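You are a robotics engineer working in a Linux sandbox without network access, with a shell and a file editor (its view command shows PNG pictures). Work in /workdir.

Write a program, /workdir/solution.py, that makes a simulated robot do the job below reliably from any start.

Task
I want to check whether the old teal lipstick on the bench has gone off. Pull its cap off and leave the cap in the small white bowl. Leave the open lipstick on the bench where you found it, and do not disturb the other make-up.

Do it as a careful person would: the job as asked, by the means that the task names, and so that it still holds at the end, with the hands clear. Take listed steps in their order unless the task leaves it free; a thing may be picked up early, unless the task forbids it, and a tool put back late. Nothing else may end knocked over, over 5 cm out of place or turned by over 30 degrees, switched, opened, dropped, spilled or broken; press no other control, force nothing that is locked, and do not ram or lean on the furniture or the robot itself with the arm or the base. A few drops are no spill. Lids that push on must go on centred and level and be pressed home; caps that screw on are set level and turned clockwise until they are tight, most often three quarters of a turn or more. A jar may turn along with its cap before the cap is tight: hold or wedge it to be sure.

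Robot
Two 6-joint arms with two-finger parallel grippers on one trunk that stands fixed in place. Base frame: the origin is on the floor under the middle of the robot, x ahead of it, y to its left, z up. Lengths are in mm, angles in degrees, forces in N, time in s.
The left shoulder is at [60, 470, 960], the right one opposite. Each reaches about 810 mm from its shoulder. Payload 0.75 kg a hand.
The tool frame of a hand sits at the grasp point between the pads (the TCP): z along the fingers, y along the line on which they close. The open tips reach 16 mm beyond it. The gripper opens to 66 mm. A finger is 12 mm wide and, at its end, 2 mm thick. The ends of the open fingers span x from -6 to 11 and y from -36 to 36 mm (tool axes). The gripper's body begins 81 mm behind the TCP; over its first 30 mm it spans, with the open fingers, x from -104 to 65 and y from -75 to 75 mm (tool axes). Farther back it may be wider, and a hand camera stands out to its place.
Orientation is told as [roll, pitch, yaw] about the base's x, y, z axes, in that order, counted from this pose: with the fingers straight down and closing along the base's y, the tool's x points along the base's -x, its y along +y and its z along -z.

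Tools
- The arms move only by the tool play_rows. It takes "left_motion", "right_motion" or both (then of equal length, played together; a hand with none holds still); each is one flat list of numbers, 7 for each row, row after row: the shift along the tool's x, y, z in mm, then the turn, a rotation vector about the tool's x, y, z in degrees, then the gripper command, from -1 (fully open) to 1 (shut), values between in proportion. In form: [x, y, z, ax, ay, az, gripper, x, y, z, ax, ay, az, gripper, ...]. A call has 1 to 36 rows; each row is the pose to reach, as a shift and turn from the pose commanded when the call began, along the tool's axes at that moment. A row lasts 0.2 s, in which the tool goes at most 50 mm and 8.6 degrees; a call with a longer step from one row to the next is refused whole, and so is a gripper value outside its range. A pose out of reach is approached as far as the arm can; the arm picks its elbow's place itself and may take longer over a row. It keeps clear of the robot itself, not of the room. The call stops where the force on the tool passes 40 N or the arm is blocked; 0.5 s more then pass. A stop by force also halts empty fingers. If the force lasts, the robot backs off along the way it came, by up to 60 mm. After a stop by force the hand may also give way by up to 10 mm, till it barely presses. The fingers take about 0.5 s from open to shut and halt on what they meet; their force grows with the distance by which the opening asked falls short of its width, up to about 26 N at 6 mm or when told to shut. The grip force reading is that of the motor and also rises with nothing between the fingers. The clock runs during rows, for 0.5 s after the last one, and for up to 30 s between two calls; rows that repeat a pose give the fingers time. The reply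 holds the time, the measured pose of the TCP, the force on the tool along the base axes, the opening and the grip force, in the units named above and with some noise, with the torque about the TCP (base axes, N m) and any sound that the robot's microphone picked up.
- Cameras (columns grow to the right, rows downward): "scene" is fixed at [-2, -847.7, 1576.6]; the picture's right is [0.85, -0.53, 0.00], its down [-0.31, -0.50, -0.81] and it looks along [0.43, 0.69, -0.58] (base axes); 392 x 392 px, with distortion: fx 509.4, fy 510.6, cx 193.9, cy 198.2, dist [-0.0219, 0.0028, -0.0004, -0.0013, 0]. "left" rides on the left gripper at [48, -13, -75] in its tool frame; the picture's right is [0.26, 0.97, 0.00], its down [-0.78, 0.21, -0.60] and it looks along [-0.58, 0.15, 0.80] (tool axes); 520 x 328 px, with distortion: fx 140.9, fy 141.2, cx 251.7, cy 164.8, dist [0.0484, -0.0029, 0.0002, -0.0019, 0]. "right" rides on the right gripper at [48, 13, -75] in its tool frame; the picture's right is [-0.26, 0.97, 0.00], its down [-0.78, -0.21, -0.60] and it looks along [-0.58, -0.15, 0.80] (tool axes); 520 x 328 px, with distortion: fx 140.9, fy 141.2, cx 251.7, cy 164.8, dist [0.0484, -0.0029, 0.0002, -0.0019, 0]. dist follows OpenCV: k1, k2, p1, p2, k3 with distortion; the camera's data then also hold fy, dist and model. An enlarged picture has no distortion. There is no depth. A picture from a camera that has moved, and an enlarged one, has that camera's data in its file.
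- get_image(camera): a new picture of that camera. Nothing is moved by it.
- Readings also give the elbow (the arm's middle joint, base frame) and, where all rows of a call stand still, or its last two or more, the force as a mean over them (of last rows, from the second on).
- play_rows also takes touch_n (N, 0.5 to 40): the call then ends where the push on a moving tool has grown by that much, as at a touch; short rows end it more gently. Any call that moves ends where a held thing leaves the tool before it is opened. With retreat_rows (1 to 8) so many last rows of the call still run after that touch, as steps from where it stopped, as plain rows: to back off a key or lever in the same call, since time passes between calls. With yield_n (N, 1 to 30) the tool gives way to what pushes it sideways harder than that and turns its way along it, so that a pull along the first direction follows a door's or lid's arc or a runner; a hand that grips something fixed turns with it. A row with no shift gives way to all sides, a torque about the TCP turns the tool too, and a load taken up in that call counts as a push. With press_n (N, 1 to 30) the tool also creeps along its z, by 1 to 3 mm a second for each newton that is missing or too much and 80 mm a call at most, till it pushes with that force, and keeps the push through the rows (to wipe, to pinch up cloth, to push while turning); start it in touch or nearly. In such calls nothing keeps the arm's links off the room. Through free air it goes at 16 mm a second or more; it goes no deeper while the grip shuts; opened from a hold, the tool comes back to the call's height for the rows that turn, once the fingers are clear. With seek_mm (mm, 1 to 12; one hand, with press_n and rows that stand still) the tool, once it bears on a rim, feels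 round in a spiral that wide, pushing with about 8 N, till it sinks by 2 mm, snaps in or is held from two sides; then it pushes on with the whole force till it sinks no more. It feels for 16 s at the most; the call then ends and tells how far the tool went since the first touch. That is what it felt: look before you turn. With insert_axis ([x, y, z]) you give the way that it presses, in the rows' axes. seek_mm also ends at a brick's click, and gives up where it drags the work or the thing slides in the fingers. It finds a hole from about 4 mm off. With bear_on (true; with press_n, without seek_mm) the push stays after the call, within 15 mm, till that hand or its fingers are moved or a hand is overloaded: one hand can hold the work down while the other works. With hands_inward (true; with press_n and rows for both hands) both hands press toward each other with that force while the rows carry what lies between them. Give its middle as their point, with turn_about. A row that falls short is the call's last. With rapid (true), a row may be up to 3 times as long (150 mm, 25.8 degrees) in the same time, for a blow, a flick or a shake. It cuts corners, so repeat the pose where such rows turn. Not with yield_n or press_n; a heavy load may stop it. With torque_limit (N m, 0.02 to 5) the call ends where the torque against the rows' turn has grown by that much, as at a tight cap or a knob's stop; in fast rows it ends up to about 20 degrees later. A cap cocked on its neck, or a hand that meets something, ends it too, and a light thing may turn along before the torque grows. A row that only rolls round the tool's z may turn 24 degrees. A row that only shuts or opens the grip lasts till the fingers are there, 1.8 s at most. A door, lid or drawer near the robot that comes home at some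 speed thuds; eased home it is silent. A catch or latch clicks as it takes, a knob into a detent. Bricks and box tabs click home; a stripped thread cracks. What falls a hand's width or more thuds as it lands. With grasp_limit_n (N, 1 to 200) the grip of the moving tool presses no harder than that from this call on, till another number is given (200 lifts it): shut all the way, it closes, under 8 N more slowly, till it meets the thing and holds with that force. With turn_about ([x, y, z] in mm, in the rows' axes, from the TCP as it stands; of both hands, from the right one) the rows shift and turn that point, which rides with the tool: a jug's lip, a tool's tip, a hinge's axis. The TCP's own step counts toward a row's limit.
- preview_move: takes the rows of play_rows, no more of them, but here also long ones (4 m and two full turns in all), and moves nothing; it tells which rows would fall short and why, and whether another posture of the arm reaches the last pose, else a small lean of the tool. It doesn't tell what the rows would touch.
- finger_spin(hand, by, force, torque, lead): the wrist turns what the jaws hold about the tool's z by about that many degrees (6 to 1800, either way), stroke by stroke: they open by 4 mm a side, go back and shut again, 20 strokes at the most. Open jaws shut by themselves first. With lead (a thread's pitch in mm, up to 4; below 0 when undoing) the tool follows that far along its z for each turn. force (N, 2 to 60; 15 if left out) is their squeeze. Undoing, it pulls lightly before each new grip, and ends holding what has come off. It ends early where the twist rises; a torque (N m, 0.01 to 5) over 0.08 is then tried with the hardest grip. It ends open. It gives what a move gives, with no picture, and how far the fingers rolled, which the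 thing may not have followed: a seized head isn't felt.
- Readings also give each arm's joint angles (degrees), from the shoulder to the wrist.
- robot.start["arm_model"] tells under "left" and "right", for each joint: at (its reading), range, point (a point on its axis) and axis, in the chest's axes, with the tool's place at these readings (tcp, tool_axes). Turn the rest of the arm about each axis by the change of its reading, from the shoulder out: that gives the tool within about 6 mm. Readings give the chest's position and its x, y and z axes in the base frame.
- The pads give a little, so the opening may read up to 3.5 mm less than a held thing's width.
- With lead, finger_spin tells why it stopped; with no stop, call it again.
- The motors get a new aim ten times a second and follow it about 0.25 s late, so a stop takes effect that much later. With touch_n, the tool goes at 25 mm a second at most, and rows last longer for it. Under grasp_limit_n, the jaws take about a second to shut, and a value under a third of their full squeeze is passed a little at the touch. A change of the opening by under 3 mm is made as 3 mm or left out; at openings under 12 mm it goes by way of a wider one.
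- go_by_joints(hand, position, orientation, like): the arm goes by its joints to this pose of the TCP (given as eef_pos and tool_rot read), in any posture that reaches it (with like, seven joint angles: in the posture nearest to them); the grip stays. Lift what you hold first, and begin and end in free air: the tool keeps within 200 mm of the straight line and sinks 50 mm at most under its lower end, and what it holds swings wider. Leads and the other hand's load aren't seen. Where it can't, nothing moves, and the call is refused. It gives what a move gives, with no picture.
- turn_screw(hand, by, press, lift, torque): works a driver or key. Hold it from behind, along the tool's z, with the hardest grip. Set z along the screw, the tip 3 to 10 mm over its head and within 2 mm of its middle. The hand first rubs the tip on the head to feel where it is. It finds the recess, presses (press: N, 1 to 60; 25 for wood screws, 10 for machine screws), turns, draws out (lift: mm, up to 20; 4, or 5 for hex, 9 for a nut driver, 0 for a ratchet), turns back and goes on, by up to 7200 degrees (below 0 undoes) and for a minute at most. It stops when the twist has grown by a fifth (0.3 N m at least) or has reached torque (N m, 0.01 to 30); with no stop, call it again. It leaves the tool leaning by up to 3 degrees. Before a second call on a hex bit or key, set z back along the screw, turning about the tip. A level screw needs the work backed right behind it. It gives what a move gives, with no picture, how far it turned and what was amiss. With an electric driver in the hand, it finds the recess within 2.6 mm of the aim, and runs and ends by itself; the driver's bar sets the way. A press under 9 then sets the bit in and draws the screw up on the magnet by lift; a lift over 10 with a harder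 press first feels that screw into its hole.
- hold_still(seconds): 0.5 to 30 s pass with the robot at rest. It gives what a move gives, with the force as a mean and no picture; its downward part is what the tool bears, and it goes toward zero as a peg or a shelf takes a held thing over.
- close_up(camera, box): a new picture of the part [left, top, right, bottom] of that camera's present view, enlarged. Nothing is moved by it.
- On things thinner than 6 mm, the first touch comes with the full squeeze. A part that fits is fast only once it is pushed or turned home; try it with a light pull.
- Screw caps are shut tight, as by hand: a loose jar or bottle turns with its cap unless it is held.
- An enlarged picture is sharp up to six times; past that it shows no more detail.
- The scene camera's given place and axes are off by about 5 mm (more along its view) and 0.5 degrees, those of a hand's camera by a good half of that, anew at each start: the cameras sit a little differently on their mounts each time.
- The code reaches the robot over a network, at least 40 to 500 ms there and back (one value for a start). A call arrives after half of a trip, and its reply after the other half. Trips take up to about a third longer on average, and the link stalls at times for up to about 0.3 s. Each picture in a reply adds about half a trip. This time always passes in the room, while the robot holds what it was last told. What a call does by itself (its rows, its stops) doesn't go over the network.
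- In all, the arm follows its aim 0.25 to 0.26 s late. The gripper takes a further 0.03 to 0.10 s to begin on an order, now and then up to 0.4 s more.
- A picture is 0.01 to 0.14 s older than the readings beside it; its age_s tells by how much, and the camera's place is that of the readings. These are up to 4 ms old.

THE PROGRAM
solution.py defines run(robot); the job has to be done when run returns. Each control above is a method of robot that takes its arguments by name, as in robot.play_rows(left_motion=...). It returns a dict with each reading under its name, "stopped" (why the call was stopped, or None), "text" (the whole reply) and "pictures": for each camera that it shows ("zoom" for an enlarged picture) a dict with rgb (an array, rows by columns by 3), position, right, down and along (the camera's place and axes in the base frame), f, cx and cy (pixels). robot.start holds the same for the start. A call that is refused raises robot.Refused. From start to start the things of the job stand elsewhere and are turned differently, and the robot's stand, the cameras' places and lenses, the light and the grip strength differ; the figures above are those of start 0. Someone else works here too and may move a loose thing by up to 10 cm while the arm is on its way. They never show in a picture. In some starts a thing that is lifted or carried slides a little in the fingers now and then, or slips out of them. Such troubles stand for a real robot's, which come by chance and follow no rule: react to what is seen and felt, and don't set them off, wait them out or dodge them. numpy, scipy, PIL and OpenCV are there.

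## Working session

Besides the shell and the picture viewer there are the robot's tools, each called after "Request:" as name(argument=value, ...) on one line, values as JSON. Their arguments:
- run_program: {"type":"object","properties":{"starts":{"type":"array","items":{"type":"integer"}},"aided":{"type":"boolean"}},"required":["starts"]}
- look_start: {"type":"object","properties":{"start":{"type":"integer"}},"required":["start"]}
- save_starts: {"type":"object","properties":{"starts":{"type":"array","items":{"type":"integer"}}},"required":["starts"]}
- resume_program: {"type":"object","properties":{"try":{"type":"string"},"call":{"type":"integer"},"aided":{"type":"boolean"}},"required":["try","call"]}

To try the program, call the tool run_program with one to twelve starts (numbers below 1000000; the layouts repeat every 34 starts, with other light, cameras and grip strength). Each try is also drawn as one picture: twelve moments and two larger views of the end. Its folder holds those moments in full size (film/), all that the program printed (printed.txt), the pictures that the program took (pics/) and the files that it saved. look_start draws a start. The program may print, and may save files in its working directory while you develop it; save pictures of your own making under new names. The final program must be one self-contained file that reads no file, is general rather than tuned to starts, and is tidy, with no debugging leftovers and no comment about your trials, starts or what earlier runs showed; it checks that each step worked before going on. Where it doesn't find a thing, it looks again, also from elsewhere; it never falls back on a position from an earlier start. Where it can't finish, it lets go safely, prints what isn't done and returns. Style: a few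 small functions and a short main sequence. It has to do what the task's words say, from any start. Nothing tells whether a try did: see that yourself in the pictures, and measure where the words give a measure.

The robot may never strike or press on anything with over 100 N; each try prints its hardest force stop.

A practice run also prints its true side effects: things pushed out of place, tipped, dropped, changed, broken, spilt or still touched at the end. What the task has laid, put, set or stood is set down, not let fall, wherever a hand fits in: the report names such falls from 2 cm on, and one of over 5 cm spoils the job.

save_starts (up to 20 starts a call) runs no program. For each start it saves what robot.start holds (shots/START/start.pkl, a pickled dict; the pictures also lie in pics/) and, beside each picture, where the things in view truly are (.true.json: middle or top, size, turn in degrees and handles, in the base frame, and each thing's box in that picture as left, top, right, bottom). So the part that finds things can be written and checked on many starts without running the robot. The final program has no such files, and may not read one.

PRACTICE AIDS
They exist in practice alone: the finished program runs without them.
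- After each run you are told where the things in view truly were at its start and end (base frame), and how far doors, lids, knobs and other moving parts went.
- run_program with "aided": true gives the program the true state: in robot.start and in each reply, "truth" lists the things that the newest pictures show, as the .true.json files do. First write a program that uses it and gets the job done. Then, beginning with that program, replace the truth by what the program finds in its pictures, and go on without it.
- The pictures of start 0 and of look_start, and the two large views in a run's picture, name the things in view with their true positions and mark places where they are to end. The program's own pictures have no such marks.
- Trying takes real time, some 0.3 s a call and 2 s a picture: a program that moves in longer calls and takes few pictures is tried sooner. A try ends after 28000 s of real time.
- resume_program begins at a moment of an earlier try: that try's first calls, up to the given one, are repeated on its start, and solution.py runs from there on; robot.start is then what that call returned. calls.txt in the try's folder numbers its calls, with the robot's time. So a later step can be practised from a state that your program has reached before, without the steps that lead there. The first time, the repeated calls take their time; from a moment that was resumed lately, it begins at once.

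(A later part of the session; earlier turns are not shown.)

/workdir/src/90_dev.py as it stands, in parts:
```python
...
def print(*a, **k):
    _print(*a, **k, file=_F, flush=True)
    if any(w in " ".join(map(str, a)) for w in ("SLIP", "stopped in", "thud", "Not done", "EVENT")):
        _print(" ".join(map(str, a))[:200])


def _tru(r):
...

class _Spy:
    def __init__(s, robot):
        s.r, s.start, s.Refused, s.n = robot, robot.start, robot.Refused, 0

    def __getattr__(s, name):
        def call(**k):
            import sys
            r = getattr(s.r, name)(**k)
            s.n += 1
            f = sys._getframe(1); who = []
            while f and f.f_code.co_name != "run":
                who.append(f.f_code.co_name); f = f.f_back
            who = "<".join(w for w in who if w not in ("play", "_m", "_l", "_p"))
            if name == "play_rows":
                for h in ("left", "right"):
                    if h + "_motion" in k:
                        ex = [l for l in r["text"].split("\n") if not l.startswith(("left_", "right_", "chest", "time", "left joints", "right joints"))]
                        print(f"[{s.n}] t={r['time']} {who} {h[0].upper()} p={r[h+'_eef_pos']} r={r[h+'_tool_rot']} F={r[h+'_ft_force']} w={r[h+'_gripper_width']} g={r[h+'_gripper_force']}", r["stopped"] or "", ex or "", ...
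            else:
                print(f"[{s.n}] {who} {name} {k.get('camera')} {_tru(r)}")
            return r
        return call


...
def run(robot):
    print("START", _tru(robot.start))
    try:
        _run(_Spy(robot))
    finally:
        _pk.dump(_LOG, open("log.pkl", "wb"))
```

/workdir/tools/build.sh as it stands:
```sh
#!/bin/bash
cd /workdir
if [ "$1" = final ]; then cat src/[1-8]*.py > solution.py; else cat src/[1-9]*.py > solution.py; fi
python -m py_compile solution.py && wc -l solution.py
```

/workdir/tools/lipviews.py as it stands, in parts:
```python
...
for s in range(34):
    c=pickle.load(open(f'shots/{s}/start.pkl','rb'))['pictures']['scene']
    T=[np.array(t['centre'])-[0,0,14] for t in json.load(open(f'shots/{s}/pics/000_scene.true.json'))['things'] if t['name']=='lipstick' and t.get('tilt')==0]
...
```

Request:
run_program(starts=[1029,2030,3031,4032,5033,6001], aided=true)

```text
start 1029: the program ran to its end; ended at 82 s after 51 calls; force stops 0; side effects: none; picture: runs/017_start1029/film.png
truly, at the start (base frame, mm): lipstick middle [566.0, 28.0, 749.0], turned -45.0 degrees; small bowl middle [692.0, -158.0, 756.0], turned 152.0 degrees; lipstick cap middle [566.0, 28.0, 787.0], turned -45.0 degrees; lipstick middle [558.0, 164.0, 744.0], turned -111.0 degrees
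truly, at the end (base frame, mm): lipstick middle [567.0, 30.0, 749.0], turned -46.0 degrees; small bowl middle [692.0, -158.0, 756.0], turned 152.0 degrees; lipstick cap middle [691.0, -159.0, 765.0], turned -60.0 degrees; lipstick middle [558.0, 164.0, 744.0], turned -111.0 degrees; lipstick middle [558.0, 219.0, 745.0], turned -7.0 degrees; lipstick cap middle [593.0, 150.0, 744.0], turned -111.0 degrees; lipstick cap middle [562.0, 257.0, 745.0], turned -7.0 degrees; party pink lipstick sleeve middle [567.0, 30.0, 784.0], turned to -0.0 degrees (shut 0.0, open 300.0); lipstick middle [659.0, 104.0, 745.0], turned -64.0 degrees; lipstick middle [603.0, 324.0, 745.0], turned -78.0 degrees; lipstick cap middle [693.0, 121.0, 745.0], turned -64.0 degrees; lipstick cap middle [640.0, 332.0, 745.0], turned -78.0 degrees; lip liner middle [736.0, 289.0, 740.0], turned -131.0 degrees; lip cream tube cap middle [561.0, 406.0, 745.0], turned -123.0 degrees; lipstick middle [782.0, 157.0, 745.0], turned -173.0 degrees; liquid lipstick middle [850.0, -110.0, 743.0], turned -21.0 degrees
truly, parts that move: party pink lipstick sleeve turns from 0 (shut) to 300 (open) degrees: -0 at the start, -0 to -0 on the way, -0 at the end; right bench drawer slides from 0 (shut) to 320 (open) mm: 0 at the start, 0 to 0 on the way, 0 at the end

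start 2030: the program ran to its end; ended at 73 s after 55 calls; force stops 0; side effects: none; picture: runs/017_start2030/film.png
truly, at the start (base frame, mm): lipstick middle [570.0, 20.0, 749.0], turned -90.0 degrees; small bowl middle [433.0, -172.0, 756.0], turned 172.0 degrees; lipstick cap middle [570.0, 20.0, 787.0], turned -90.0 degrees; lip gloss middle [703.0, -168.0, 743.0], turned -117.0 degrees; liquid lipstick middle [673.0, -279.0, 743.0], turned -66.0 degrees; lipstick middle [690.0, 7.0, 745.0], turned -109.0 degrees; liquid lipstick cap middle [694.0, -269.0, 743.0], turned -66.0 degrees; lip gloss cap middle [724.0, -178.0, 743.0], turned -117.0 degrees; lipstick cap middle [726.0, -5.0, 745.0], turned -109.0 degrees; lipstick cap middle [676.0, 87.0, 744.0], turned -156.0 degrees; right bench drawer middle [590.0, -318.0, 631.0], slid to 0.0 (shut 0.0, open 320.0); lipstick middle [661.0, 121.0, 744.0], turned -156.0 degrees
truly, at the end (base frame, mm): lipstick middle [568.0, 19.0, 749.0], turned -90.0 degrees; small bowl middle [433.0, -172.0, 756.0], turned 172.0 degrees; lipstick cap middle [434.0, -174.0, 765.0], turned -72.0 degrees; party pink lipstick tip middle [569.0, 19.0, 791.0], slid to 0.0 (shut 0.0, open 15.0); lipstick middle [661.0, 121.0, 744.0], turned -156.0 degrees; party pink lipstick sleeve middle [568.0, 19.0, 784.0], turned to 0.0 degrees (shut 0.0, open 300.0); lipstick middle [700.0, 161.0, 745.0], turned -52.0 degrees; lipstick cap middle [676.0, 87.0, 744.0], turned -156.0 degrees; lipstick cap middle [729.0, 184.0, 745.0], turned -52.0 degrees; lipstick middle [690.0, 7.0, 745.0], turned -109.0 degrees; liquid lipstick middle [673.0, -279.0, 743.0], turned -66.0 degrees; lipstick cap middle [726.0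, -5.0, 745.0], turned -109.0 degrees; lipstick middle [806.0, 202.0, 745.0], turned -123.0 degrees; right bench drawer middle [590.0, -318.0, 631.0], slid to 0.0 (shut 0.0, open 320.0); lip gloss middle [703.0, -168.0, 743.0], turned -117.0 degrees; liquid lipstick cap middle [694.0, -269.0, 743.0], turned -66.0 degrees
truly, parts that move: right bench drawer slides from 0 (shut) to 320 (open) mm: 0 at the start, 0 to 0 on the way, 0 at the end; left bench drawer slides from 0 (shut) to 320 (open) mm: 0 at the start, 0 to 0 on the way, 0 at the end; party pink lipstick sleeve turns from 0 (shut) to 300 (open) degrees: 0 at the start, 0 to 0 on the way, 0 at the end; party pink lipstick tip slides from 0 (shut) to 15 (open) mm: 0 at the start, 0 to 0 on the way, 0 at the end

start 3031: the program ran to its end; ended at 67 s after 51 calls; force stops 0; side effects: none; picture: runs/017_start3031/film.png
truly, at the start (base frame, mm): lipstick middle [495.0, 28.0, 749.0], turned -45.0 degrees; small bowl middle [525.0, -124.0, 756.0], turned 85.0 degrees; lipstick cap middle [495.0, 28.0, 787.0], turned -45.0 degrees; lipstick middle [487.0, 164.0, 744.0], turned -111.0 degrees; lipstick middle [487.0, 219.0, 745.0], turned -7.0 degrees; lipstick cap middle [523.0, 150.0, 744.0], turned -111.0 degrees; lipstick cap middle [492.0, 257.0, 745.0], turned -7.0 degrees; lipstick middle [589.0, 104.0, 745.0], turned -64.0 degrees
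truly, at the end (base frame, mm): lipstick middle [495.0, 28.0, 749.0], turned -45.0 degrees; small bowl middle [525.0, -124.0, 756.0], turned 85.0 degrees; lipstick middle [487.0, 164.0, 744.0], turned -111.0 degrees; lipstick middle [487.0, 219.0, 745.0], turned -7.0 degrees; lipstick cap middle [524.0, -126.0, 765.0], turned -42.0 degrees; lipstick cap middle [523.0, 150.0, 744.0], turned -111.0 degrees; lipstick cap middle [492.0, 257.0, 745.0], turned -7.0 degrees; party pink lipstick sleeve middle [495.0, 28.0, 784.0], turned to 0.1 degrees (shut 0.0, open 300.0); lipstick middle [589.0, 104.0, 745.0], turned -64.0 degrees; lipstick middle [532.0, 324.0, 745.0], turned -78.0 degrees; lipstick cap middle [622.0, 121.0, 745.0], turned -64.0 degrees; lipstick cap middle [569.0, 332.0, 745.0], turned -78.0 degrees; lip liner middle [665.0, 289.0, 740.0], turned -131.0 degrees; lipstick middle [711.0, 157.0, 745.0], turned -173.0 degrees; lip liner cap middle [704.0, 255.0, 741.0], turned -131.0 degrees; lipstick cap middle [716.0, 120.0, 745.0], turned -173.0 degrees
truly, parts that move: party pink lipstick sleeve turns from 0 (shut) to 300 (open) degrees: 0.1 at the start, 0.1 to 0.1 on the way, 0.1 at the end

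start 4032: the program ran to its end; ended at 78 s after 51 calls; force stops 0; side effects: none; picture: runs/017_start4032/film.png
truly, at the start (base frame, mm): lipstick middle [530.0, -7.0, 749.0], turned -45.0 degrees; small bowl middle [544.0, -170.0, 756.0], turned 51.0 degrees; lipstick cap middle [530.0, -7.0, 787.0], turned -45.0 degrees; lipstick middle [523.0, 129.0, 744.0], turned -111.0 degrees; lipstick middle [523.0, 184.0, 745.0], turned -7.0 degrees; lipstick cap middle [527.0, 221.0, 745.0], turned -7.0 degrees; lipstick cap middle [558.0, 115.0, 744.0], turned -111.0 degrees; left bench drawer middle [334.0, 217.0, 631.0], slid to 0.0 (shut 0.0, open 320.0); lipstick middle [568.0, 289.0, 745.0], turned -78.0 degrees; lipstick middle [624.0, 69.0, 745.0], turned -64.0 degrees; lip cream tube cap middle [525.0, 370.0, 745.0], turned -123.0 degrees; lip cream tube middle [481.0, 399.0, 745.0], turned -123.0 degrees; lipstick cap middle [658.0, 86.0, 745.0], turned -64.0 degrees; lipstick cap middle [605.0, 296.0, 745.0], turned -78.0 degrees; lip gloss middle [757.0, -45.0, 743.0], turned -72.0 degrees
truly, at the end (base frame, mm): lipstick middle [532.0, -7.0, 749.0], turned -45.0 degrees; small bowl middle [544.0, -170.0, 756.0], turned 51.0 degrees; lipstick cap middle [542.0, -176.0, 765.0], turned -43.0 degrees; lipstick middle [523.0, 129.0, 744.0], turned -111.0 degrees; lipstick middle [523.0, 184.0, 745.0], turned -7.0 degrees; lipstick cap middle [558.0, 115.0, 744.0], turned -111.0 degrees; lipstick cap middle [527.0, 221.0, 745.0], turned -7.0 degrees; party pink lipstick sleeve middle [532.0, -7.0, 784.0], turned to -0.0 degrees (shut 0.0, open 300.0); lipstick middle [624.0, 69.0, 745.0], turned -64.0 degrees; lipstick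 middle [568.0, 289.0, 745.0], turned -78.0 degrees; lipstick cap middle [658.0, 86.0, 745.0], turned -64.0 degrees; lipstick cap middle [605.0, 296.0, 745.0], turned -78.0 degrees; lip liner middle [700.0, 254.0, 740.0], turned -131.0 degrees; lip cream tube cap middle [525.0, 370.0, 745.0], turned -123.0 degrees; lipstick middle [747.0, 122.0, 745.0], turned -173.0 degrees; lipstick cap middle [751.0, 85.0, 745.0], turned -173.0 degrees
truly, parts that move: left bench drawer slides from 0 (shut) to 320 (open) mm: 0 at the start, 0 to 0 on the way, 0 at the end; party pink lipstick sleeve turns from 0 (shut) to 300 (open) degrees: -0 at the start, -0 to -0 on the way, -0 at the end

start 5033: the program ran to its end; ended at 65 s after 51 calls; force stops 0; side effects: none; picture: runs/017_start5033/film.png
truly, at the start (base frame, mm): lipstick middle [570.0, 20.0, 749.0], turned -90.0 degrees; small bowl middle [431.0, -73.0, 756.0], turned -78.0 degrees; lipstick cap middle [570.0, 20.0, 787.0], turned -90.0 degrees; lipstick middle [661.0, 121.0, 744.0], turned -156.0 degrees; lipstick cap middle [676.0, 87.0, 744.0], turned -156.0 degrees
truly, at the end (base frame, mm): lipstick middle [569.0, 20.0, 749.0], turned -90.0 degrees; small bowl middle [431.0, -73.0, 756.0], turned -78.0 degrees; lipstick cap middle [432.0, -80.0, 765.0], turned -80.0 degrees; party pink lipstick tip middle [569.0, 20.0, 791.0], slid to 0.0 (shut 0.0, open 15.0); party pink lipstick sleeve middle [569.0, 20.0, 784.0], turned to 0.0 degrees (shut 0.0, open 300.0); lipstick middle [661.0, 121.0, 744.0], turned -156.0 degrees; lipstick middle [700.0, 161.0, 745.0], turned -52.0 degrees; lipstick cap middle [676.0, 87.0, 744.0], turned -156.0 degrees; lipstick cap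 middle [729.0, 184.0, 745.0], turned -52.0 degrees; lipstick middle [690.0, 7.0, 745.0], turned -109.0 degrees; lipstick cap middle [726.0, -5.0, 745.0], turned -109.0 degrees; liquid lipstick middle [673.0, -279.0, 743.0], turned -66.0 degrees; lip gloss middle [703.0, -168.0, 743.0], turned -117.0 degrees; lipstick middle [806.0, 202.0, 745.0], turned -123.0 degrees; right bench drawer middle [590.0, -318.0, 631.0], slid to 0.0 (shut 0.0, open 320.0); liquid lipstick cap middle [694.0, -269.0, 743.0], turned -66.0 degrees
truly, parts that move: left bench drawer slides from 0 (shut) to 320 (open) mm: 0 at the start, 0 to 0 on the way, 0 at the end; party pink lipstick sleeve turns from 0 (shut) to 300 (open) degrees: 0 at the start, 0 to 0 on the way, 0 at the end; right bench drawer slides from 0 (shut) to 320 (open) mm: 0 at the start, 0 to 0 on the way, 0 at the end; party pink lipstick tip slides from 0 (shut) to 15 (open) mm: 0 at the start, 0 to 0 on the way, 0 at the end

start 6001: the program ran to its end; ended at 66 s after 50 calls; force stops 0; side effects: none; picture: runs/017_start6001/film.png
truly, at the start (base frame, mm): lipstick middle [495.0, -42.0, 749.0], turned -45.0 degrees; small bowl middle [619.0, -245.0, 756.0], turned 114.0 degrees; lipstick cap middle [495.0, -42.0, 787.0], turned -45.0 degrees; lipstick middle [487.0, 93.0, 744.0], turned -111.0 degrees; lipstick middle [487.0, 149.0, 745.0], turned -7.0 degrees; lipstick cap middle [492.0, 186.0, 745.0], turned -7.0 degrees; lipstick cap middle [523.0, 80.0, 744.0], turned -111.0 degrees; lipstick middle [589.0, 34.0, 745.0], turned -64.0 degrees; lipstick middle [532.0, 253.0, 745.0], turned -78.0 degrees; left bench drawer middle [299.0, 182.0, 631.0], slid to 0.0 (shut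 0.0, open 320.0); lip cream tube middle [445.0, 364.0, 745.0], turned -123.0 degrees; lip cream tube cap middle [490.0, 335.0, 745.0], turned -123.0 degrees; lipstick cap middle [622.0, 50.0, 745.0], turned -64.0 degrees
truly, at the end (base frame, mm): lipstick middle [496.0, -42.0, 749.0], turned -45.0 degrees; small bowl middle [619.0, -245.0, 756.0], turned 114.0 degrees; lipstick cap middle [619.0, -249.0, 765.0], turned -45.0 degrees; lipstick middle [487.0, 93.0, 744.0], turned -111.0 degrees; lipstick middle [487.0, 149.0, 745.0], turned -7.0 degrees; lipstick cap middle [523.0, 80.0, 744.0], turned -111.0 degrees; lipstick cap middle [492.0, 186.0, 745.0], turned -7.0 degrees; party pink lipstick sleeve middle [496.0, -42.0, 784.0], turned to -0.0 degrees (shut 0.0, open 300.0); lipstick middle [589.0, 34.0, 745.0], turned -64.0 degrees; lipstick middle [532.0, 253.0, 745.0], turned -78.0 degrees; lipstick cap middle [622.0, 50.0, 745.0], turned -64.0 degrees; lipstick cap middle [569.0, 261.0, 745.0], turned -78.0 degrees; lip liner middle [665.0, 219.0, 740.0], turned -131.0 degrees; liquid lipstick middle [779.0, -181.0, 743.0], turned -21.0 degrees; lipstick middle [711.0, 87.0, 745.0], turned -173.0 degrees; lip liner cap middle [704.0, 184.0, 741.0], turned -131.0 degrees
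truly, parts that move: left bench drawer slides from 0 (shut) to 320 (open) mm: 0 at the start, 0 to 0 on the way, 0 at the end; party pink lipstick sleeve turns from 0 (shut) to 300 (open) degrees: -0 at the start, -0 to -0 on the way, -0 at the end; right bench drawer slides from 0 (shut) to 320 (open) mm: 0 at the start, 0 to 0 on the way, 0 at the end
```

```bash
cd /workdir && python - <<'E'
import pickle
T={s:[*pickle.load(open(f'shots/{s}/start.pkl','rb'))['left_eef_pos'],*pickle.load(open(f'shots/{s}/start.pkl','rb'))['right_eef_pos']] for s in range(34)}
open('src/91_starts.py','w').write('\n\n_STARTS = '+repr(T)+'\n')
s=open('src/90_dev.py').read()
s=s.replace("""            r = getattr(s.r, name)(**k)
            s.n += 1
            f = sys""","""            f = sys""")
s=s.replace("""            if name == "play_rows":
                for h in""","""            _fault(who, k)
            r = getattr(s.r, name)(**k)
            s.n += 1
            if name == "play_rows":
                for h in""")
s=s.replace("""    print("START", _tru(robot.start))
""","""    here = np.r_[robot.start["left_eef_pos"], robot.start["right_eef_pos"]]
    number = min(_STARTS, key=lambda n: np.abs(here - _STARTS[n]).sum())
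    _PLAN.extend(list(f) for f in _FAULTS.get(number, []))
    print("START", _tru(robot.start), number, _PLAN)
    for f in _PLAN:
        if callable(f[0]):
            f[0](_Spy(robot), *f[1:])
""")
s=s.replace("""class _Spy:""","""_PLAN = []


def _fault(who, k):
    \"\"\"Practice only: open the fingers for a moment in the n-th call that matches.\"\"\"
    for f in _PLAN:
        if isinstance(f[0], str) and who.startswith(f[0]) and f[1] + "_motion" in k:
            f[2] -= 1
            if f[2] == 0:
                rows = np.reshape(k[f[1] + "_motion"], (-1, 7))
                i = int(f[3] * (len(rows) - 1))
                rows = np.vstack([rows] + [rows[-1:]] * 4)
                rows[i:i + 3, 6] = -0.05
                k[f[1] + "_motion"] = rows.ravel().tolist()
                print("EVENT test drop", who)


class _Spy:""")
open('src/90_dev.py','w').write(s)
open('src/95_faults.py','w').write('''

_FAULTS = {
    0: [("move<pull_cap", "right", 1, 0.4)],
    2: [("move<hover<search", "right", 1, 0.1)],
    3: [("move<hover<search", "right", 1, 0.4)],
    5: [("move<hover<set_in_bowl", "right", 1, 0.1)],
    7: [("move<hover<set_in_bowl", "right", 2, 0.5)],
    11: [("move<pull_cap", "right", 1, 0.95)],
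}
''')
E
tools/build.sh
```

```text
754 solution.py
```

Request:
run_program(starts=[0,2,3,5,7,11], aided=true)

```text
start 0: the program ran to its end; ended at 121 s after 104 calls; force stops 0; side effects: none; picture: runs/018_start0/film.png
truly, at the start (base frame, mm): lipstick middle [530.0, -7.0, 749.0], turned -45.0 degrees; small bowl middle [563.0, -222.0, 756.0], turned -100.0 degrees; lipstick cap middle [530.0, -7.0, 787.0], turned -45.0 degrees; lipstick middle [523.0, 129.0, 744.0], turned -111.0 degrees; lipstick middle [523.0, 184.0, 745.0], turned -7.0 degrees; lipstick cap middle [527.0, 221.0, 745.0], turned -7.0 degrees; lipstick cap middle [558.0, 115.0, 744.0], turned -111.0 degrees; lipstick middle [624.0, 69.0, 745.0], turned -64.0 degrees; left bench drawer middle [334.0, 217.0, 631.0], slid to 0.0 (shut 0.0, open 320.0); lipstick middle [568.0, 289.0, 745.0], turned -78.0 degrees; lip cream tube cap middle [525.0, 370.0, 745.0], turned -123.0 degrees; lip cream tube middle [481.0, 399.0, 745.0], turned -123.0 degrees; lipstick cap middle [658.0, 86.0, 745.0], turned -64.0 degrees; lipstick cap middle [605.0, 296.0, 745.0], turned -78.0 degrees
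truly, at the end (base frame, mm): lipstick middle [532.0, -4.0, 749.0], turned -46.0 degrees; small bowl middle [563.0, -222.0, 756.0], turned -100.0 degrees; lipstick cap middle [562.0, -227.0, 765.0], turned -42.0 degrees; lipstick middle [523.0, 129.0, 744.0], turned -111.0 degrees; lipstick middle [523.0, 184.0, 745.0], turned -7.0 degrees; lipstick cap middle [558.0, 115.0, 744.0], turned -111.0 degrees; lipstick cap middle [527.0, 221.0, 745.0], turned -7.0 degrees; party pink lipstick sleeve middle [532.0, -4.0, 784.0], turned to 0.0 degrees (shut 0.0, open 300.0); lipstick middle [624.0, 69.0, 745.0], turned -64.0 degrees; lipstick middle [568.0, 289.0, 745.0], turned -78.0 degrees; lipstick cap middle [658.0, 86.0, 745.0], turned -64.0 degrees; lipstick cap middle [605.0, 296.0, 745.0], turned -78.0 degrees; lip liner middle [700.0, 254.0, 740.0], turned -131.0 degrees; lip cream tube cap middle [525.0, 370.0, 745.0], turned -123.0 degrees; lipstick middle [747.0, 122.0, 745.0], turned -173.0 degrees; lip liner cap middle [740.0, 220.0, 741.0], turned -131.0 degrees
truly, parts that move: left bench drawer slides from 0 (shut) to 320 (open) mm: 0 at the start, 0 to 0 on the way, 0 at the end; party pink lipstick sleeve turns from 0 (shut) to 300 (open) degrees: -0 at the start, -0 to -0 on the way, 0 at the end; right bench drawer slides from 0 (shut) to 320 (open) mm: 0 at the start, 0 to 0 on the way, 0 at the end
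EVENT test drop move<pull_cap<open_lipstick

start 2: the program ran to its end; ended at 98 s after 80 calls; force stops 0; side effects: none; picture: runs/018_start2/film.png
truly, at the start (base frame, mm): lipstick middle [530.0, -7.0, 749.0], turned -45.0 degrees; small bowl middle [569.0, -181.0, 756.0], turned 179.0 degrees; lipstick cap middle [530.0, -7.0, 787.0], turned -45.0 degrees; lipstick middle [523.0, 129.0, 744.0], turned -111.0 degrees; lipstick middle [523.0, 184.0, 745.0], turned -7.0 degrees; lipstick cap middle [527.0, 221.0, 745.0], turned -7.0 degrees; lipstick cap middle [558.0, 115.0, 744.0], turned -111.0 degrees
truly, at the end (base frame, mm): lipstick middle [529.0, -6.0, 749.0], turned -44.0 degrees; small bowl middle [573.0, -187.0, 756.0], turned 177.0 degrees; lipstick cap middle [571.0, -259.0, 746.0], turned -7.0 degrees; lipstick cap middle [527.0, 221.0, 745.0], turned -7.0 degrees; lipstick middle [523.0, 184.0, 745.0], turned -7.0 degrees; lipstick middle [568.0, 289.0, 745.0], turned -78.0 degrees; lipstick cap middle [558.0, 115.0, 744.0], turned -111.0 degrees; lipstick cap middle [605.0, 296.0, 745.0], turned -78.0 degrees; lip cream tube cap middle [525.0, 370.0, 745.0], turned -123.0 degrees; lipstick middle [624.0, 69.0, 745.0], turned -64.0 degrees; party pink lipstick sleeve middle [529.0, -6.0, 784.0], turned to 0.0 degrees (shut 0.0, open 300.0); lip cream tube middle [481.0, 399.0, 745.0], turned -123.0 degrees; lipstick cap middle [658.0, 86.0, 745.0], turned -64.0 degrees; lip liner middle [700.0, 254.0, 740.0], turned -131.0 degrees; lip liner cap middle [740.0, 220.0, 741.0], turned -131.0 degrees; lipstick middle [747.0, 122.0, 745.0], turned -173.0 degrees
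truly, parts that move: party pink lipstick sleeve turns from 0 (shut) to 300 (open) degrees: 0 at the start, 0 to 0 on the way, 0 at the end; party pink lipstick tip slides from 0 (shut) to 15 (open) mm: 0 at the start, 0 to 0 on the way, 0 at the end; left bench drawer slides from 0 (shut) to 320 (open) mm: 0 at the start, 0 to 0 on the way, 0 at the end; right bench drawer slides from 0 (shut) to 320 (open) mm: 0 at the start, 0 to 0 on the way, 0 at the end; bare ruby lipstick sleeve turns from 0 (shut) to 300 (open) degrees: -0 at the start, -0 to -0 on the way, -0 at the end
EVENT test drop move<hover<search<stow_cap
[40] t=53.0 move<hover<search<stow_cap R p=[561.6, -263.6, 871.3] r=[0.0, -54.7, 85.0] F=[-17.2, -0.6, 3.5] w=0.0 g=17.2  ['heard: thud'] lipstick[529, -6, 749] t0 z[735, 763] bowl[569, -181, 756] t0 
Not done: the white bowl was not found.

start 3: the program ran to its end; ended at 224 s after 202 calls; force stops 0; side effects: none; picture: runs/018_start3/film.png
truly, at the start (base frame, mm): lipstick middle [530.0, -7.0, 749.0], turned -45.0 degrees; small bowl middle [599.0, -216.0, 756.0], turned 2.0 degrees; lipstick cap middle [530.0, -7.0, 787.0], turned -45.0 degrees; lipstick middle [523.0, 129.0, 744.0], turned -111.0 degrees; lipstick middle [523.0, 184.0, 745.0], turned -7.0 degrees; lipstick cap middle [527.0, 221.0, 745.0], turned -7.0 degrees; lipstick cap middle [558.0, 115.0, 744.0], turned -111.0 degrees; lipstick middle [568.0, 289.0, 745.0], turned -78.0 degrees; lipstick middle [624.0, 69.0, 745.0], turned -64.0 degrees; left bench drawer middle [334.0, 217.0, 631.0], slid to 0.0 (shut 0.0, open 320.0); lip cream tube cap middle [525.0, 370.0, 745.0], turned -123.0 degrees; lip cream tube middle [481.0, 399.0,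 745.0], turned -123.0 degrees; lipstick cap middle [658.0, 86.0, 745.0], turned -64.0 degrees; lipstick cap middle [605.0, 296.0, 745.0], turned -78.0 degrees
truly, at the end (base frame, mm): lipstick middle [532.0, -7.0, 749.0], turned -45.0 degrees; small bowl middle [599.0, -216.0, 756.0], turned 2.0 degrees; lipstick cap middle [527.0, 221.0, 745.0], turned -7.0 degrees; lipstick middle [523.0, 184.0, 745.0], turned -7.0 degrees; lipstick cap middle [514.0, -161.0, 746.0], turned -51.0 degrees; lipstick middle [568.0, 289.0, 745.0], turned -78.0 degrees; party pink lipstick sleeve middle [532.0, -7.0, 784.0], turned to 0.0 degrees (shut 0.0, open 300.0); lipstick middle [624.0, 69.0, 745.0], turned -64.0 degrees; lipstick cap middle [658.0, 86.0, 745.0], turned -64.0 degrees; lip liner cap middle [740.0, 220.0, 741.0], turned -131.0 degrees; lipstick middle [747.0, 122.0, 745.0], turned -173.0 degrees; keep tray middle [661.0, 435.0, 755.0], turned -42.0 degrees; lipstick cap middle [751.0, 85.0, 745.0], turned -173.0 degrees; left bench drawer middle [334.0, 217.0, 631.0], slid to 0.0 (shut 0.0, open 320.0); bare ruby lipstick sleeve middle [537.0, 516.0, 784.0], turned to -0.0 degrees (shut 0.0, open 300.0); lip balm middle [798.0, 163.0, 743.0], turned -147.0 degrees
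truly, parts that move: left bench drawer slides from 0 (shut) to 320 (open) mm: 0 at the start, 0 to 0 on the way, 0 at the end; party pink lipstick sleeve turns from 0 (shut) to 300 (open) degrees: 0 at the start, 0 to 0 on the way, 0 at the end; party pink lipstick tip slides from 0 (shut) to 15 (open) mm: -0 at the start, -0 to -0 on the way, -0 at the end; right bench drawer slides from 0 (shut) to 320 (open) mm: 0 at the start, 0 to 0 on the way, 0 at the end; bare ruby lipstick sleeve turns from 0 (shut) to 300 (open) degrees: -0 at the start, -0 to -0 on the way, -0 at the end
EVENT test drop move<hover<search<stow_cap
[38] t=50.1 move<hover<search<stow_cap R p=[584.2, -305.2, 880.6] r=[7.2, -57.7, 78.6] F=[-16.8, 1.1, 2.6] w=0.0 g=18.1  ['heard: thud'] lipstick[532, -7, 749] t0 z[735, 763] bowl[599, -216, 756] t0 z
Not done: the cap could not be put in the bowl.

start 5: the program ran to its end; ended at 94 s after 82 calls; force stops 0; side effects: drawer old/cap is still touched; picture: runs/018_start5/film.png
truly, at the start (base frame, mm): lipstick middle [495.0, 28.0, 749.0], turned -45.0 degrees; small bowl middle [525.0, -124.0, 756.0], turned 85.0 degrees; lipstick cap middle [495.0, 28.0, 787.0], turned -45.0 degrees; lipstick middle [487.0, 164.0, 744.0], turned -111.0 degrees; lipstick middle [487.0, 219.0, 745.0], turned -7.0 degrees; lipstick cap middle [523.0, 150.0, 744.0], turned -111.0 degrees; lipstick cap middle [492.0, 257.0, 745.0], turned -7.0 degrees; lipstick middle [589.0, 104.0, 745.0], turned -64.0 degrees; lipstick middle [532.0, 324.0, 745.0], turned -78.0 degrees; lipstick cap middle [622.0, 121.0, 745.0], turned -64.0 degrees; left bench drawer middle [299.0, 253.0, 631.0], slid to 0.0 (shut 0.0, open 320.0); lipstick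 cap middle [569.0, 332.0, 745.0], turned -78.0 degrees; lip cream tube middle [445.0, 435.0, 745.0], turned -123.0 degrees
truly, at the end (base frame, mm): lipstick middle [494.0, 28.0, 749.0], turned -45.0 degrees; small bowl middle [525.0, -124.0, 756.0], turned 85.0 degrees; lipstick cap middle [473.0, -133.0, 856.0], turned 7.0 degrees; lipstick middle [487.0, 164.0, 744.0], turned -111.0 degrees; lipstick middle [487.0, 219.0, 745.0], turned -7.0 degrees; lipstick cap middle [523.0, 150.0, 744.0], turned -111.0 degrees; lipstick cap middle [492.0, 257.0, 745.0], turned -7.0 degrees; party pink lipstick sleeve middle [494.0, 28.0, 784.0], turned to 0.0 degrees (shut 0.0, open 300.0); lipstick middle [589.0, 104.0, 745.0], turned -64.0 degrees; lipstick middle [532.0, 324.0, 745.0], turned -78.0 degrees; lipstick cap middle [622.0, 121.0, 745.0], turned -64.0 degrees; lipstick cap middle [569.0, 332.0, 745.0], turned -78.0 degrees; lip liner middle [665.0, 289.0, 740.0], turned -131.0 degrees; lipstick middle [711.0, 157.0, 745.0], turned -173.0 degrees; lip liner cap middle [704.0, 255.0, 741.0], turned -131.0 degrees; lipstick cap middle [716.0, 120.0, 745.0], turned -173.0 degrees
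truly, parts that move: left bench drawer slides from 0 (shut) to 320 (open) mm: 0 at the start, 0 to 0 on the way, 0 at the end; party pink lipstick sleeve turns from 0 (shut) to 300 (open) degrees: 0 at the start, 0 to 0 on the way, 0 at the end; party pink lipstick tip slides from 0 (shut) to 15 (open) mm: 0 at the start, 0 to 0 on the way, 0 at the end; right bench drawer slides from 0 (shut) to 320 (open) mm: 0 at the start, 0 to 0 on the way, 0 at the end
EVENT test drop move<hover<set_in_bowl<stow_cap

start 7: the program ran to its end; ended at 67 s after 52 calls; force stops 0; side effects: none; picture: runs/018_start7/film.png
truly, at the start (base frame, mm): lipstick middle [566.0, 28.0, 749.0], turned -45.0 degrees; small bowl middle [637.0, -66.0, 756.0], turned 127.0 degrees; lipstick middle [558.0, 219.0, 745.0], turned -7.0 degrees; lipstick middle [558.0, 164.0, 744.0], turned -111.0 degrees; lipstick cap middle [562.0, 257.0, 745.0], turned -7.0 degrees; lipstick cap middle [566.0, 28.0, 787.0], turned -45.0 degrees; lipstick cap middle [593.0, 150.0, 744.0], turned -111.0 degrees; left bench drawer middle [369.0, 253.0, 631.0], slid to 0.0 (shut 0.0, open 320.0); lipstick middle [603.0, 324.0, 745.0], turned -78.0 degrees; lip cream tube middle [516.0, 435.0, 745.0], turned -123.0 degrees; lip cream tube cap middle [561.0, 406.0, 745.0], turned -123.0 degrees; lipstick cap middle [640.0, 332.0, 745.0], turned -78.0 degrees; lipstick middle [659.0, 104.0, 745.0], turned -64.0 degrees; lipstick cap middle [693.0, 121.0, 745.0], turned -64.0 degrees; lip colour pan middle [463.0, 534.0, 741.0], turned -51.0 degrees; lip liner middle [736.0, 289.0, 740.0], turned -131.0 degrees
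truly, at the end (base frame, mm): lipstick middle [563.0, 27.0, 749.0], turned -45.0 degrees; small bowl middle [637.0, -66.0, 756.0], turned 127.0 degrees; lipstick middle [558.0, 164.0, 744.0], turned -111.0 degrees; lipstick middle [558.0, 219.0, 745.0], turned -7.0 degrees; lipstick cap middle [593.0, 150.0, 744.0], turned -111.0 degrees; lipstick cap middle [635.0, -65.0, 753.0], turned -28.0 degrees; lipstick cap middle [562.0, 257.0, 745.0], turned -7.0 degrees; party pink lipstick tip middle [563.0, 27.0, 791.0], slid to 0.0 (shut 0.0, open 15.0); party pink lipstick sleeve middle [563.0, 27.0, 784.0], turned to 0.2 degrees (shut 0.0, open 300.0); lipstick middle [659.0, 104.0, 745.0], turned -64.0 degrees; lipstick middle [603.0, 324.0, 745.0], turned -78.0 degrees; lipstick cap middle [693.0, 121.0, 745.0], turned -64.0 degrees; lipstick cap middle [640.0, 332.0, 745.0], turned -78.0 degrees; lip gloss middle [793.0, -10.0, 743.0], turned -72.0 degrees; lip liner middle [736.0, 289.0, 740.0], turned -131.0 degrees; lip cream tube cap middle [561.0, 406.0, 745.0], turned -123.0 degrees
truly, parts that move: left bench drawer slides from 0 (shut) to 320 (open) mm: 0 at the start, 0 to 0 on the way, 0 at the end; party pink lipstick sleeve turns from 0 (shut) to 300 (open) degrees: 0.2 at the start, 0.2 to 0.2 on the way, 0.2 at the end; party pink lipstick tip slides from 0 (shut) to 15 (open) mm: 0 at the start, 0 to 0 on the way, 0 at the end
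EVENT test drop move<hover<set_in_bowl<stow_cap

start 11: the program ran to its end; ended at 60 s after 48 calls; force stops 0; side effects: none; picture: runs/018_start11/film.png
truly, at the start (base frame, mm): lipstick middle [495.0, -42.0, 749.0], turned -45.0 degrees; small bowl middle [677.0, -263.0, 756.0], turned -115.0 degrees; lipstick cap middle [495.0, -42.0, 787.0], turned -45.0 degrees; lipstick middle [487.0, 93.0, 744.0], turned -111.0 degrees; lipstick middle [487.0, 149.0, 745.0], turned -7.0 degrees; lipstick cap middle [492.0, 186.0, 745.0], turned -7.0 degrees; lipstick cap middle [523.0, 80.0, 744.0], turned -111.0 degrees; left bench drawer middle [299.0, 182.0, 631.0], slid to 0.0 (shut 0.0, open 320.0); lipstick middle [589.0, 34.0, 745.0], turned -64.0 degrees; lipstick middle [532.0, 253.0, 745.0], turned -78.0 degrees
truly, at the end (base frame, mm): lipstick middle [494.0, -44.0, 749.0], turned -47.0 degrees; small bowl middle [679.0, -263.0, 756.0], turned -115.0 degrees; lipstick cap middle [678.0, -270.0, 765.0], turned -52.0 degrees; lipstick middle [487.0, 93.0, 744.0], turned -111.0 degrees; lipstick middle [487.0, 149.0, 745.0], turned -7.0 degrees; lipstick cap middle [523.0, 80.0, 744.0], turned -111.0 degrees; lipstick cap middle [492.0, 186.0, 745.0], turned -7.0 degrees; party pink lipstick sleeve middle [494.0, -44.0, 784.0], turned to 0.8 degrees (shut 0.0, open 300.0); lipstick middle [589.0, 34.0, 745.0], turned -64.0 degrees; lipstick middle [532.0, 253.0, 745.0], turned -78.0 degrees; lipstick cap middle [622.0, 50.0, 745.0], turned -64.0 degrees; lipstick cap middle [569.0, 261.0, 745.0], turned -78.0 degrees; liquid lipstick middle [779.0, -181.0, 743.0], turned -21.0 degrees; lip liner middle [665.0, 219.0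, 740.0], turned -131.0 degrees; lip cream tube cap middle [490.0, 335.0, 745.0], turned -123.0 degrees; right bench drawer middle [748.0, -267.0, 631.0], slid to 0.0 (shut 0.0, open 320.0)
truly, parts that move: left bench drawer slides from 0 (shut) to 320 (open) mm: 0 at the start, 0 to 0 on the way, 0 at the end; party pink lipstick sleeve turns from 0 (shut) to 300 (open) degrees: 0.8 at the start, 0.8 to 0.8 on the way, 0.8 at the end; right bench drawer slides from 0 (shut) to 320 (open) mm: 0 at the start, 0 to 0 on the way, 0 at the end
EVENT test drop move<pull_cap<open_lipstick
```

```bash
cd /workdir && cat > tools/tail.sh <<'E'
#!/bin/bash
# log of a run from the first EVENT on, without the lipstick's truth
awk '/EVENT/{p=1} p' runs/$1/log.txt | sed -E 's/, /,/g; s/lipstick\[[^]]*\] t[0-9]+ z\[[^]]*\]//; s/bowl(\[[^]]*\]) t[0-9]+ z\[[^]]*\]/B\1/; s/ z\[[^]]*\]//; s/<stow_cap//; s/ F=\[[^]]*\]//; s/ +/ /g; s/get_image //; s/ g=[0-9.]+//' | grep -v "^ err" | head -${2:-60} | cut -c1-${3:-150}
E
chmod +x tools/tail.sh; tools/tail.sh 018_start2 62
```

```text
EVENT test drop move<hover<search
[40] t=53.0 move<hover<search R p=[561.6,-263.6,871.3] r=[0.0,-54.7,85.0] w=0.0 ['heard: thud'] B[569,-181,756] cap[511,-125,746] t90
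[41] look<search right B[569,-181,756] cap[511,-125,746] t90
 fit13 [ 559.4 -197.7 793.6] d=[ -5.6 -16.2 7.3] match 0.82
 bowl [ 559.4 -197.7 752.6]
[42] look right B[569,-181,756] cap[511,-125,746] t90
[43] scene<search scene B[569,-181,756] cap[511,-125,746] t90
 tube46 [ 511. -138. 750.4] [0.3 1. 0. ] 0.44
 tube46 [ 505. -147. 762.4] [0. 0. 1.] 0.42
[44] scene<search scene B[569,-181,756] cap[511,-125,746] t90
 tube46 [ 511. -138. 750.4] [0.3 1. 0. ] 0.44
 tube46 [ 505. -147. 762.4] [0. 0. 1.] 0.41
[45] t=55.6 move<hover<search R p=[513.3,-244.2,867.1] r=[0.2,-53.6,84.7] w=0.0 B[569,-181,756] cap[511,-125,746] t90
[46] look<search right B[569,-181,756] cap[511,-125,746] t90
 tube46 [ 510. -101. 750.4] [0.3 1. 0. ] 0.87
 tube46 [ 507. -140. 762.4] [0. 0. 1.] 0.64
[47] t=57.3 grip<pick_up R p=[512.8,-243.2,867.2] r=[0.1,-53.7,84.8] w=46.1 B[569,-181,756] cap[511,-125,746] t90
[48] t=61.1 move<pick_up R p=[513.1,-100.3,850.8] r=[-1.6,-13.9,40.0] w=46.1 B[569,-181,756] cap[511,-125,746] t90
[49] look<pick_up right B[569,-181,756] cap[511,-125,746] t90
 tube46 [ 509. -132. 750.4] [0.3 1. 0. ] 0.83
 tube46 [ 506. -120. 762.4] [0. 0. 1.] 0.48
[50] t=64.0 move<pick_up R p=[510.1,-126.6,844.0] r=[0.0,-14.3,74.6] w=46.1 B[569,-181,756] cap[511,-125,746] t90
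[51] look<pick_up right B[569,-181,756] cap[511,-125,746] t90
 tube46 [ 508. -127. 750.4] [0.3 1. 0. ] 0.93
 tube46 [ 505. -142. 762.4] [0. 0. 1.] 0.90
[52] t=65.7 move<pick_up R p=[509.0,-123.2,801.0] r=[-0.5,-14.0,75.0] w=46.1 B[569,-181,756] cap[511,-125,746] t90
[53] look<pick_up right B[569,-181,756] cap[511,-125,746] t90
 tube46 [ 510. -128. 750.4] [0. 1. 0.] 0.94
 tube46 [ 504. -143. 762.4] [0. 0. 1.] 0.86
[54] t=68.0 move<pick_up R p=[510.0,-123.2,755.2] r=[0.1,-13.9,75.5] w=46.1 B[573,-187,756] cap[511,-125,746] t90
[55] t=69.3 grip<pick_up R p=[510.9,-123.8,754.2] r=[0.0,-13.7,75.2] w=21.6 B[573,-187,756] cap[508,-124,746] t90
[56] t=71.9 move<pick_up R p=[510.8,-126.0,846.8] r=[0.3,-13.0,75.1] w=21.4 B[573,-187,756] cap[507,-127,839] t90
[57] t=74.4 move<hover<search R p=[551.9,-265.9,872.2] r=[0.0,-13.8,84.7] w=21.4 B[573,-187,756] cap[551,-270,863] t89
[58] look<search right B[573,-187,756] cap[551,-270,863] t89
 bowl None
[59] scene<search scene B[573,-187,756] cap[551,-270,863] t89
 fit14 [ 574.5 -185.9 776.4] d=[-3.5 -7.9 6.4] match 0.88
 bowl [ 574.5 -185.9 735.4]
[60] t=76.7 move<hover<search R p=[568.4,-257.4,870.0] r=[-0.1,-12.9,85.5] w=21.4 B[573,-187,756] cap[567,-261,860] t88
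[61] look<search right B[573,-187,756] cap[567,-261,860] t88
 bowl None
[62] scene<search scene B[573,-187,756] cap[567,-261,860] t88
 fit15 [ 573.4 -187.8 779.3] d=[-4.6 -9.8 9.3] match 1.00
 bowl [ 573.4 -187.8 738.3]
[63] t=78.8 move<hover<search R p=[568.5,-257.8,868.9] r=[0.0,-12.9,84.9] w=21.4 B[573,-187,756] cap[568,-262,860] t88
[64] look<search right B[573,-187,756] cap[568,-262,859] t88
 bowl None
[65] scene<search scene B[573,-187,756] cap[568,-262,859] t88
 fit16 [ 573.5 -187.6 779. ] d=[-4.5 -9.6 9. ] match 1.00
 bowl [ 573.5 -187.6 738. ]
[66] t=80.8 move<hover<search R p=[566.7,-256.9,865.9] r=[0.0,-12.8,84.6] w=21.4 B[573,-187,756] cap[566,-261,857] t88
[67] look<search right B[573,-187,756] cap[566,-261,857] t88
 bowl None
[68] scene<search scene B[573,-187,756] cap[566,-261,857] t88
 fit17 [ 574. -187.1 778.3] d=[ -4. -13.1 8.3] match 1.00
 bowl [ 574. -187.1 737.3]
[69] t=82.8 move<hover<search R p=[566.5,-257.6,869.4] r=[0.3,-12.8,85.0] w=21.4 B[573,-187,756] cap[566,-262,860] t88
[70] look<search right B[573,-187,756] cap[566,-262,860] t88
 bowl None
[71] scene<search scene B[573,-187,756] cap[566,-262,860] t88
 fit18 [ 573.9 -187.4 778.6] d=[ -4.1 -13.4 8.6] match 1.00
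 bowl [ 573.9 -187.4 737.6]
```

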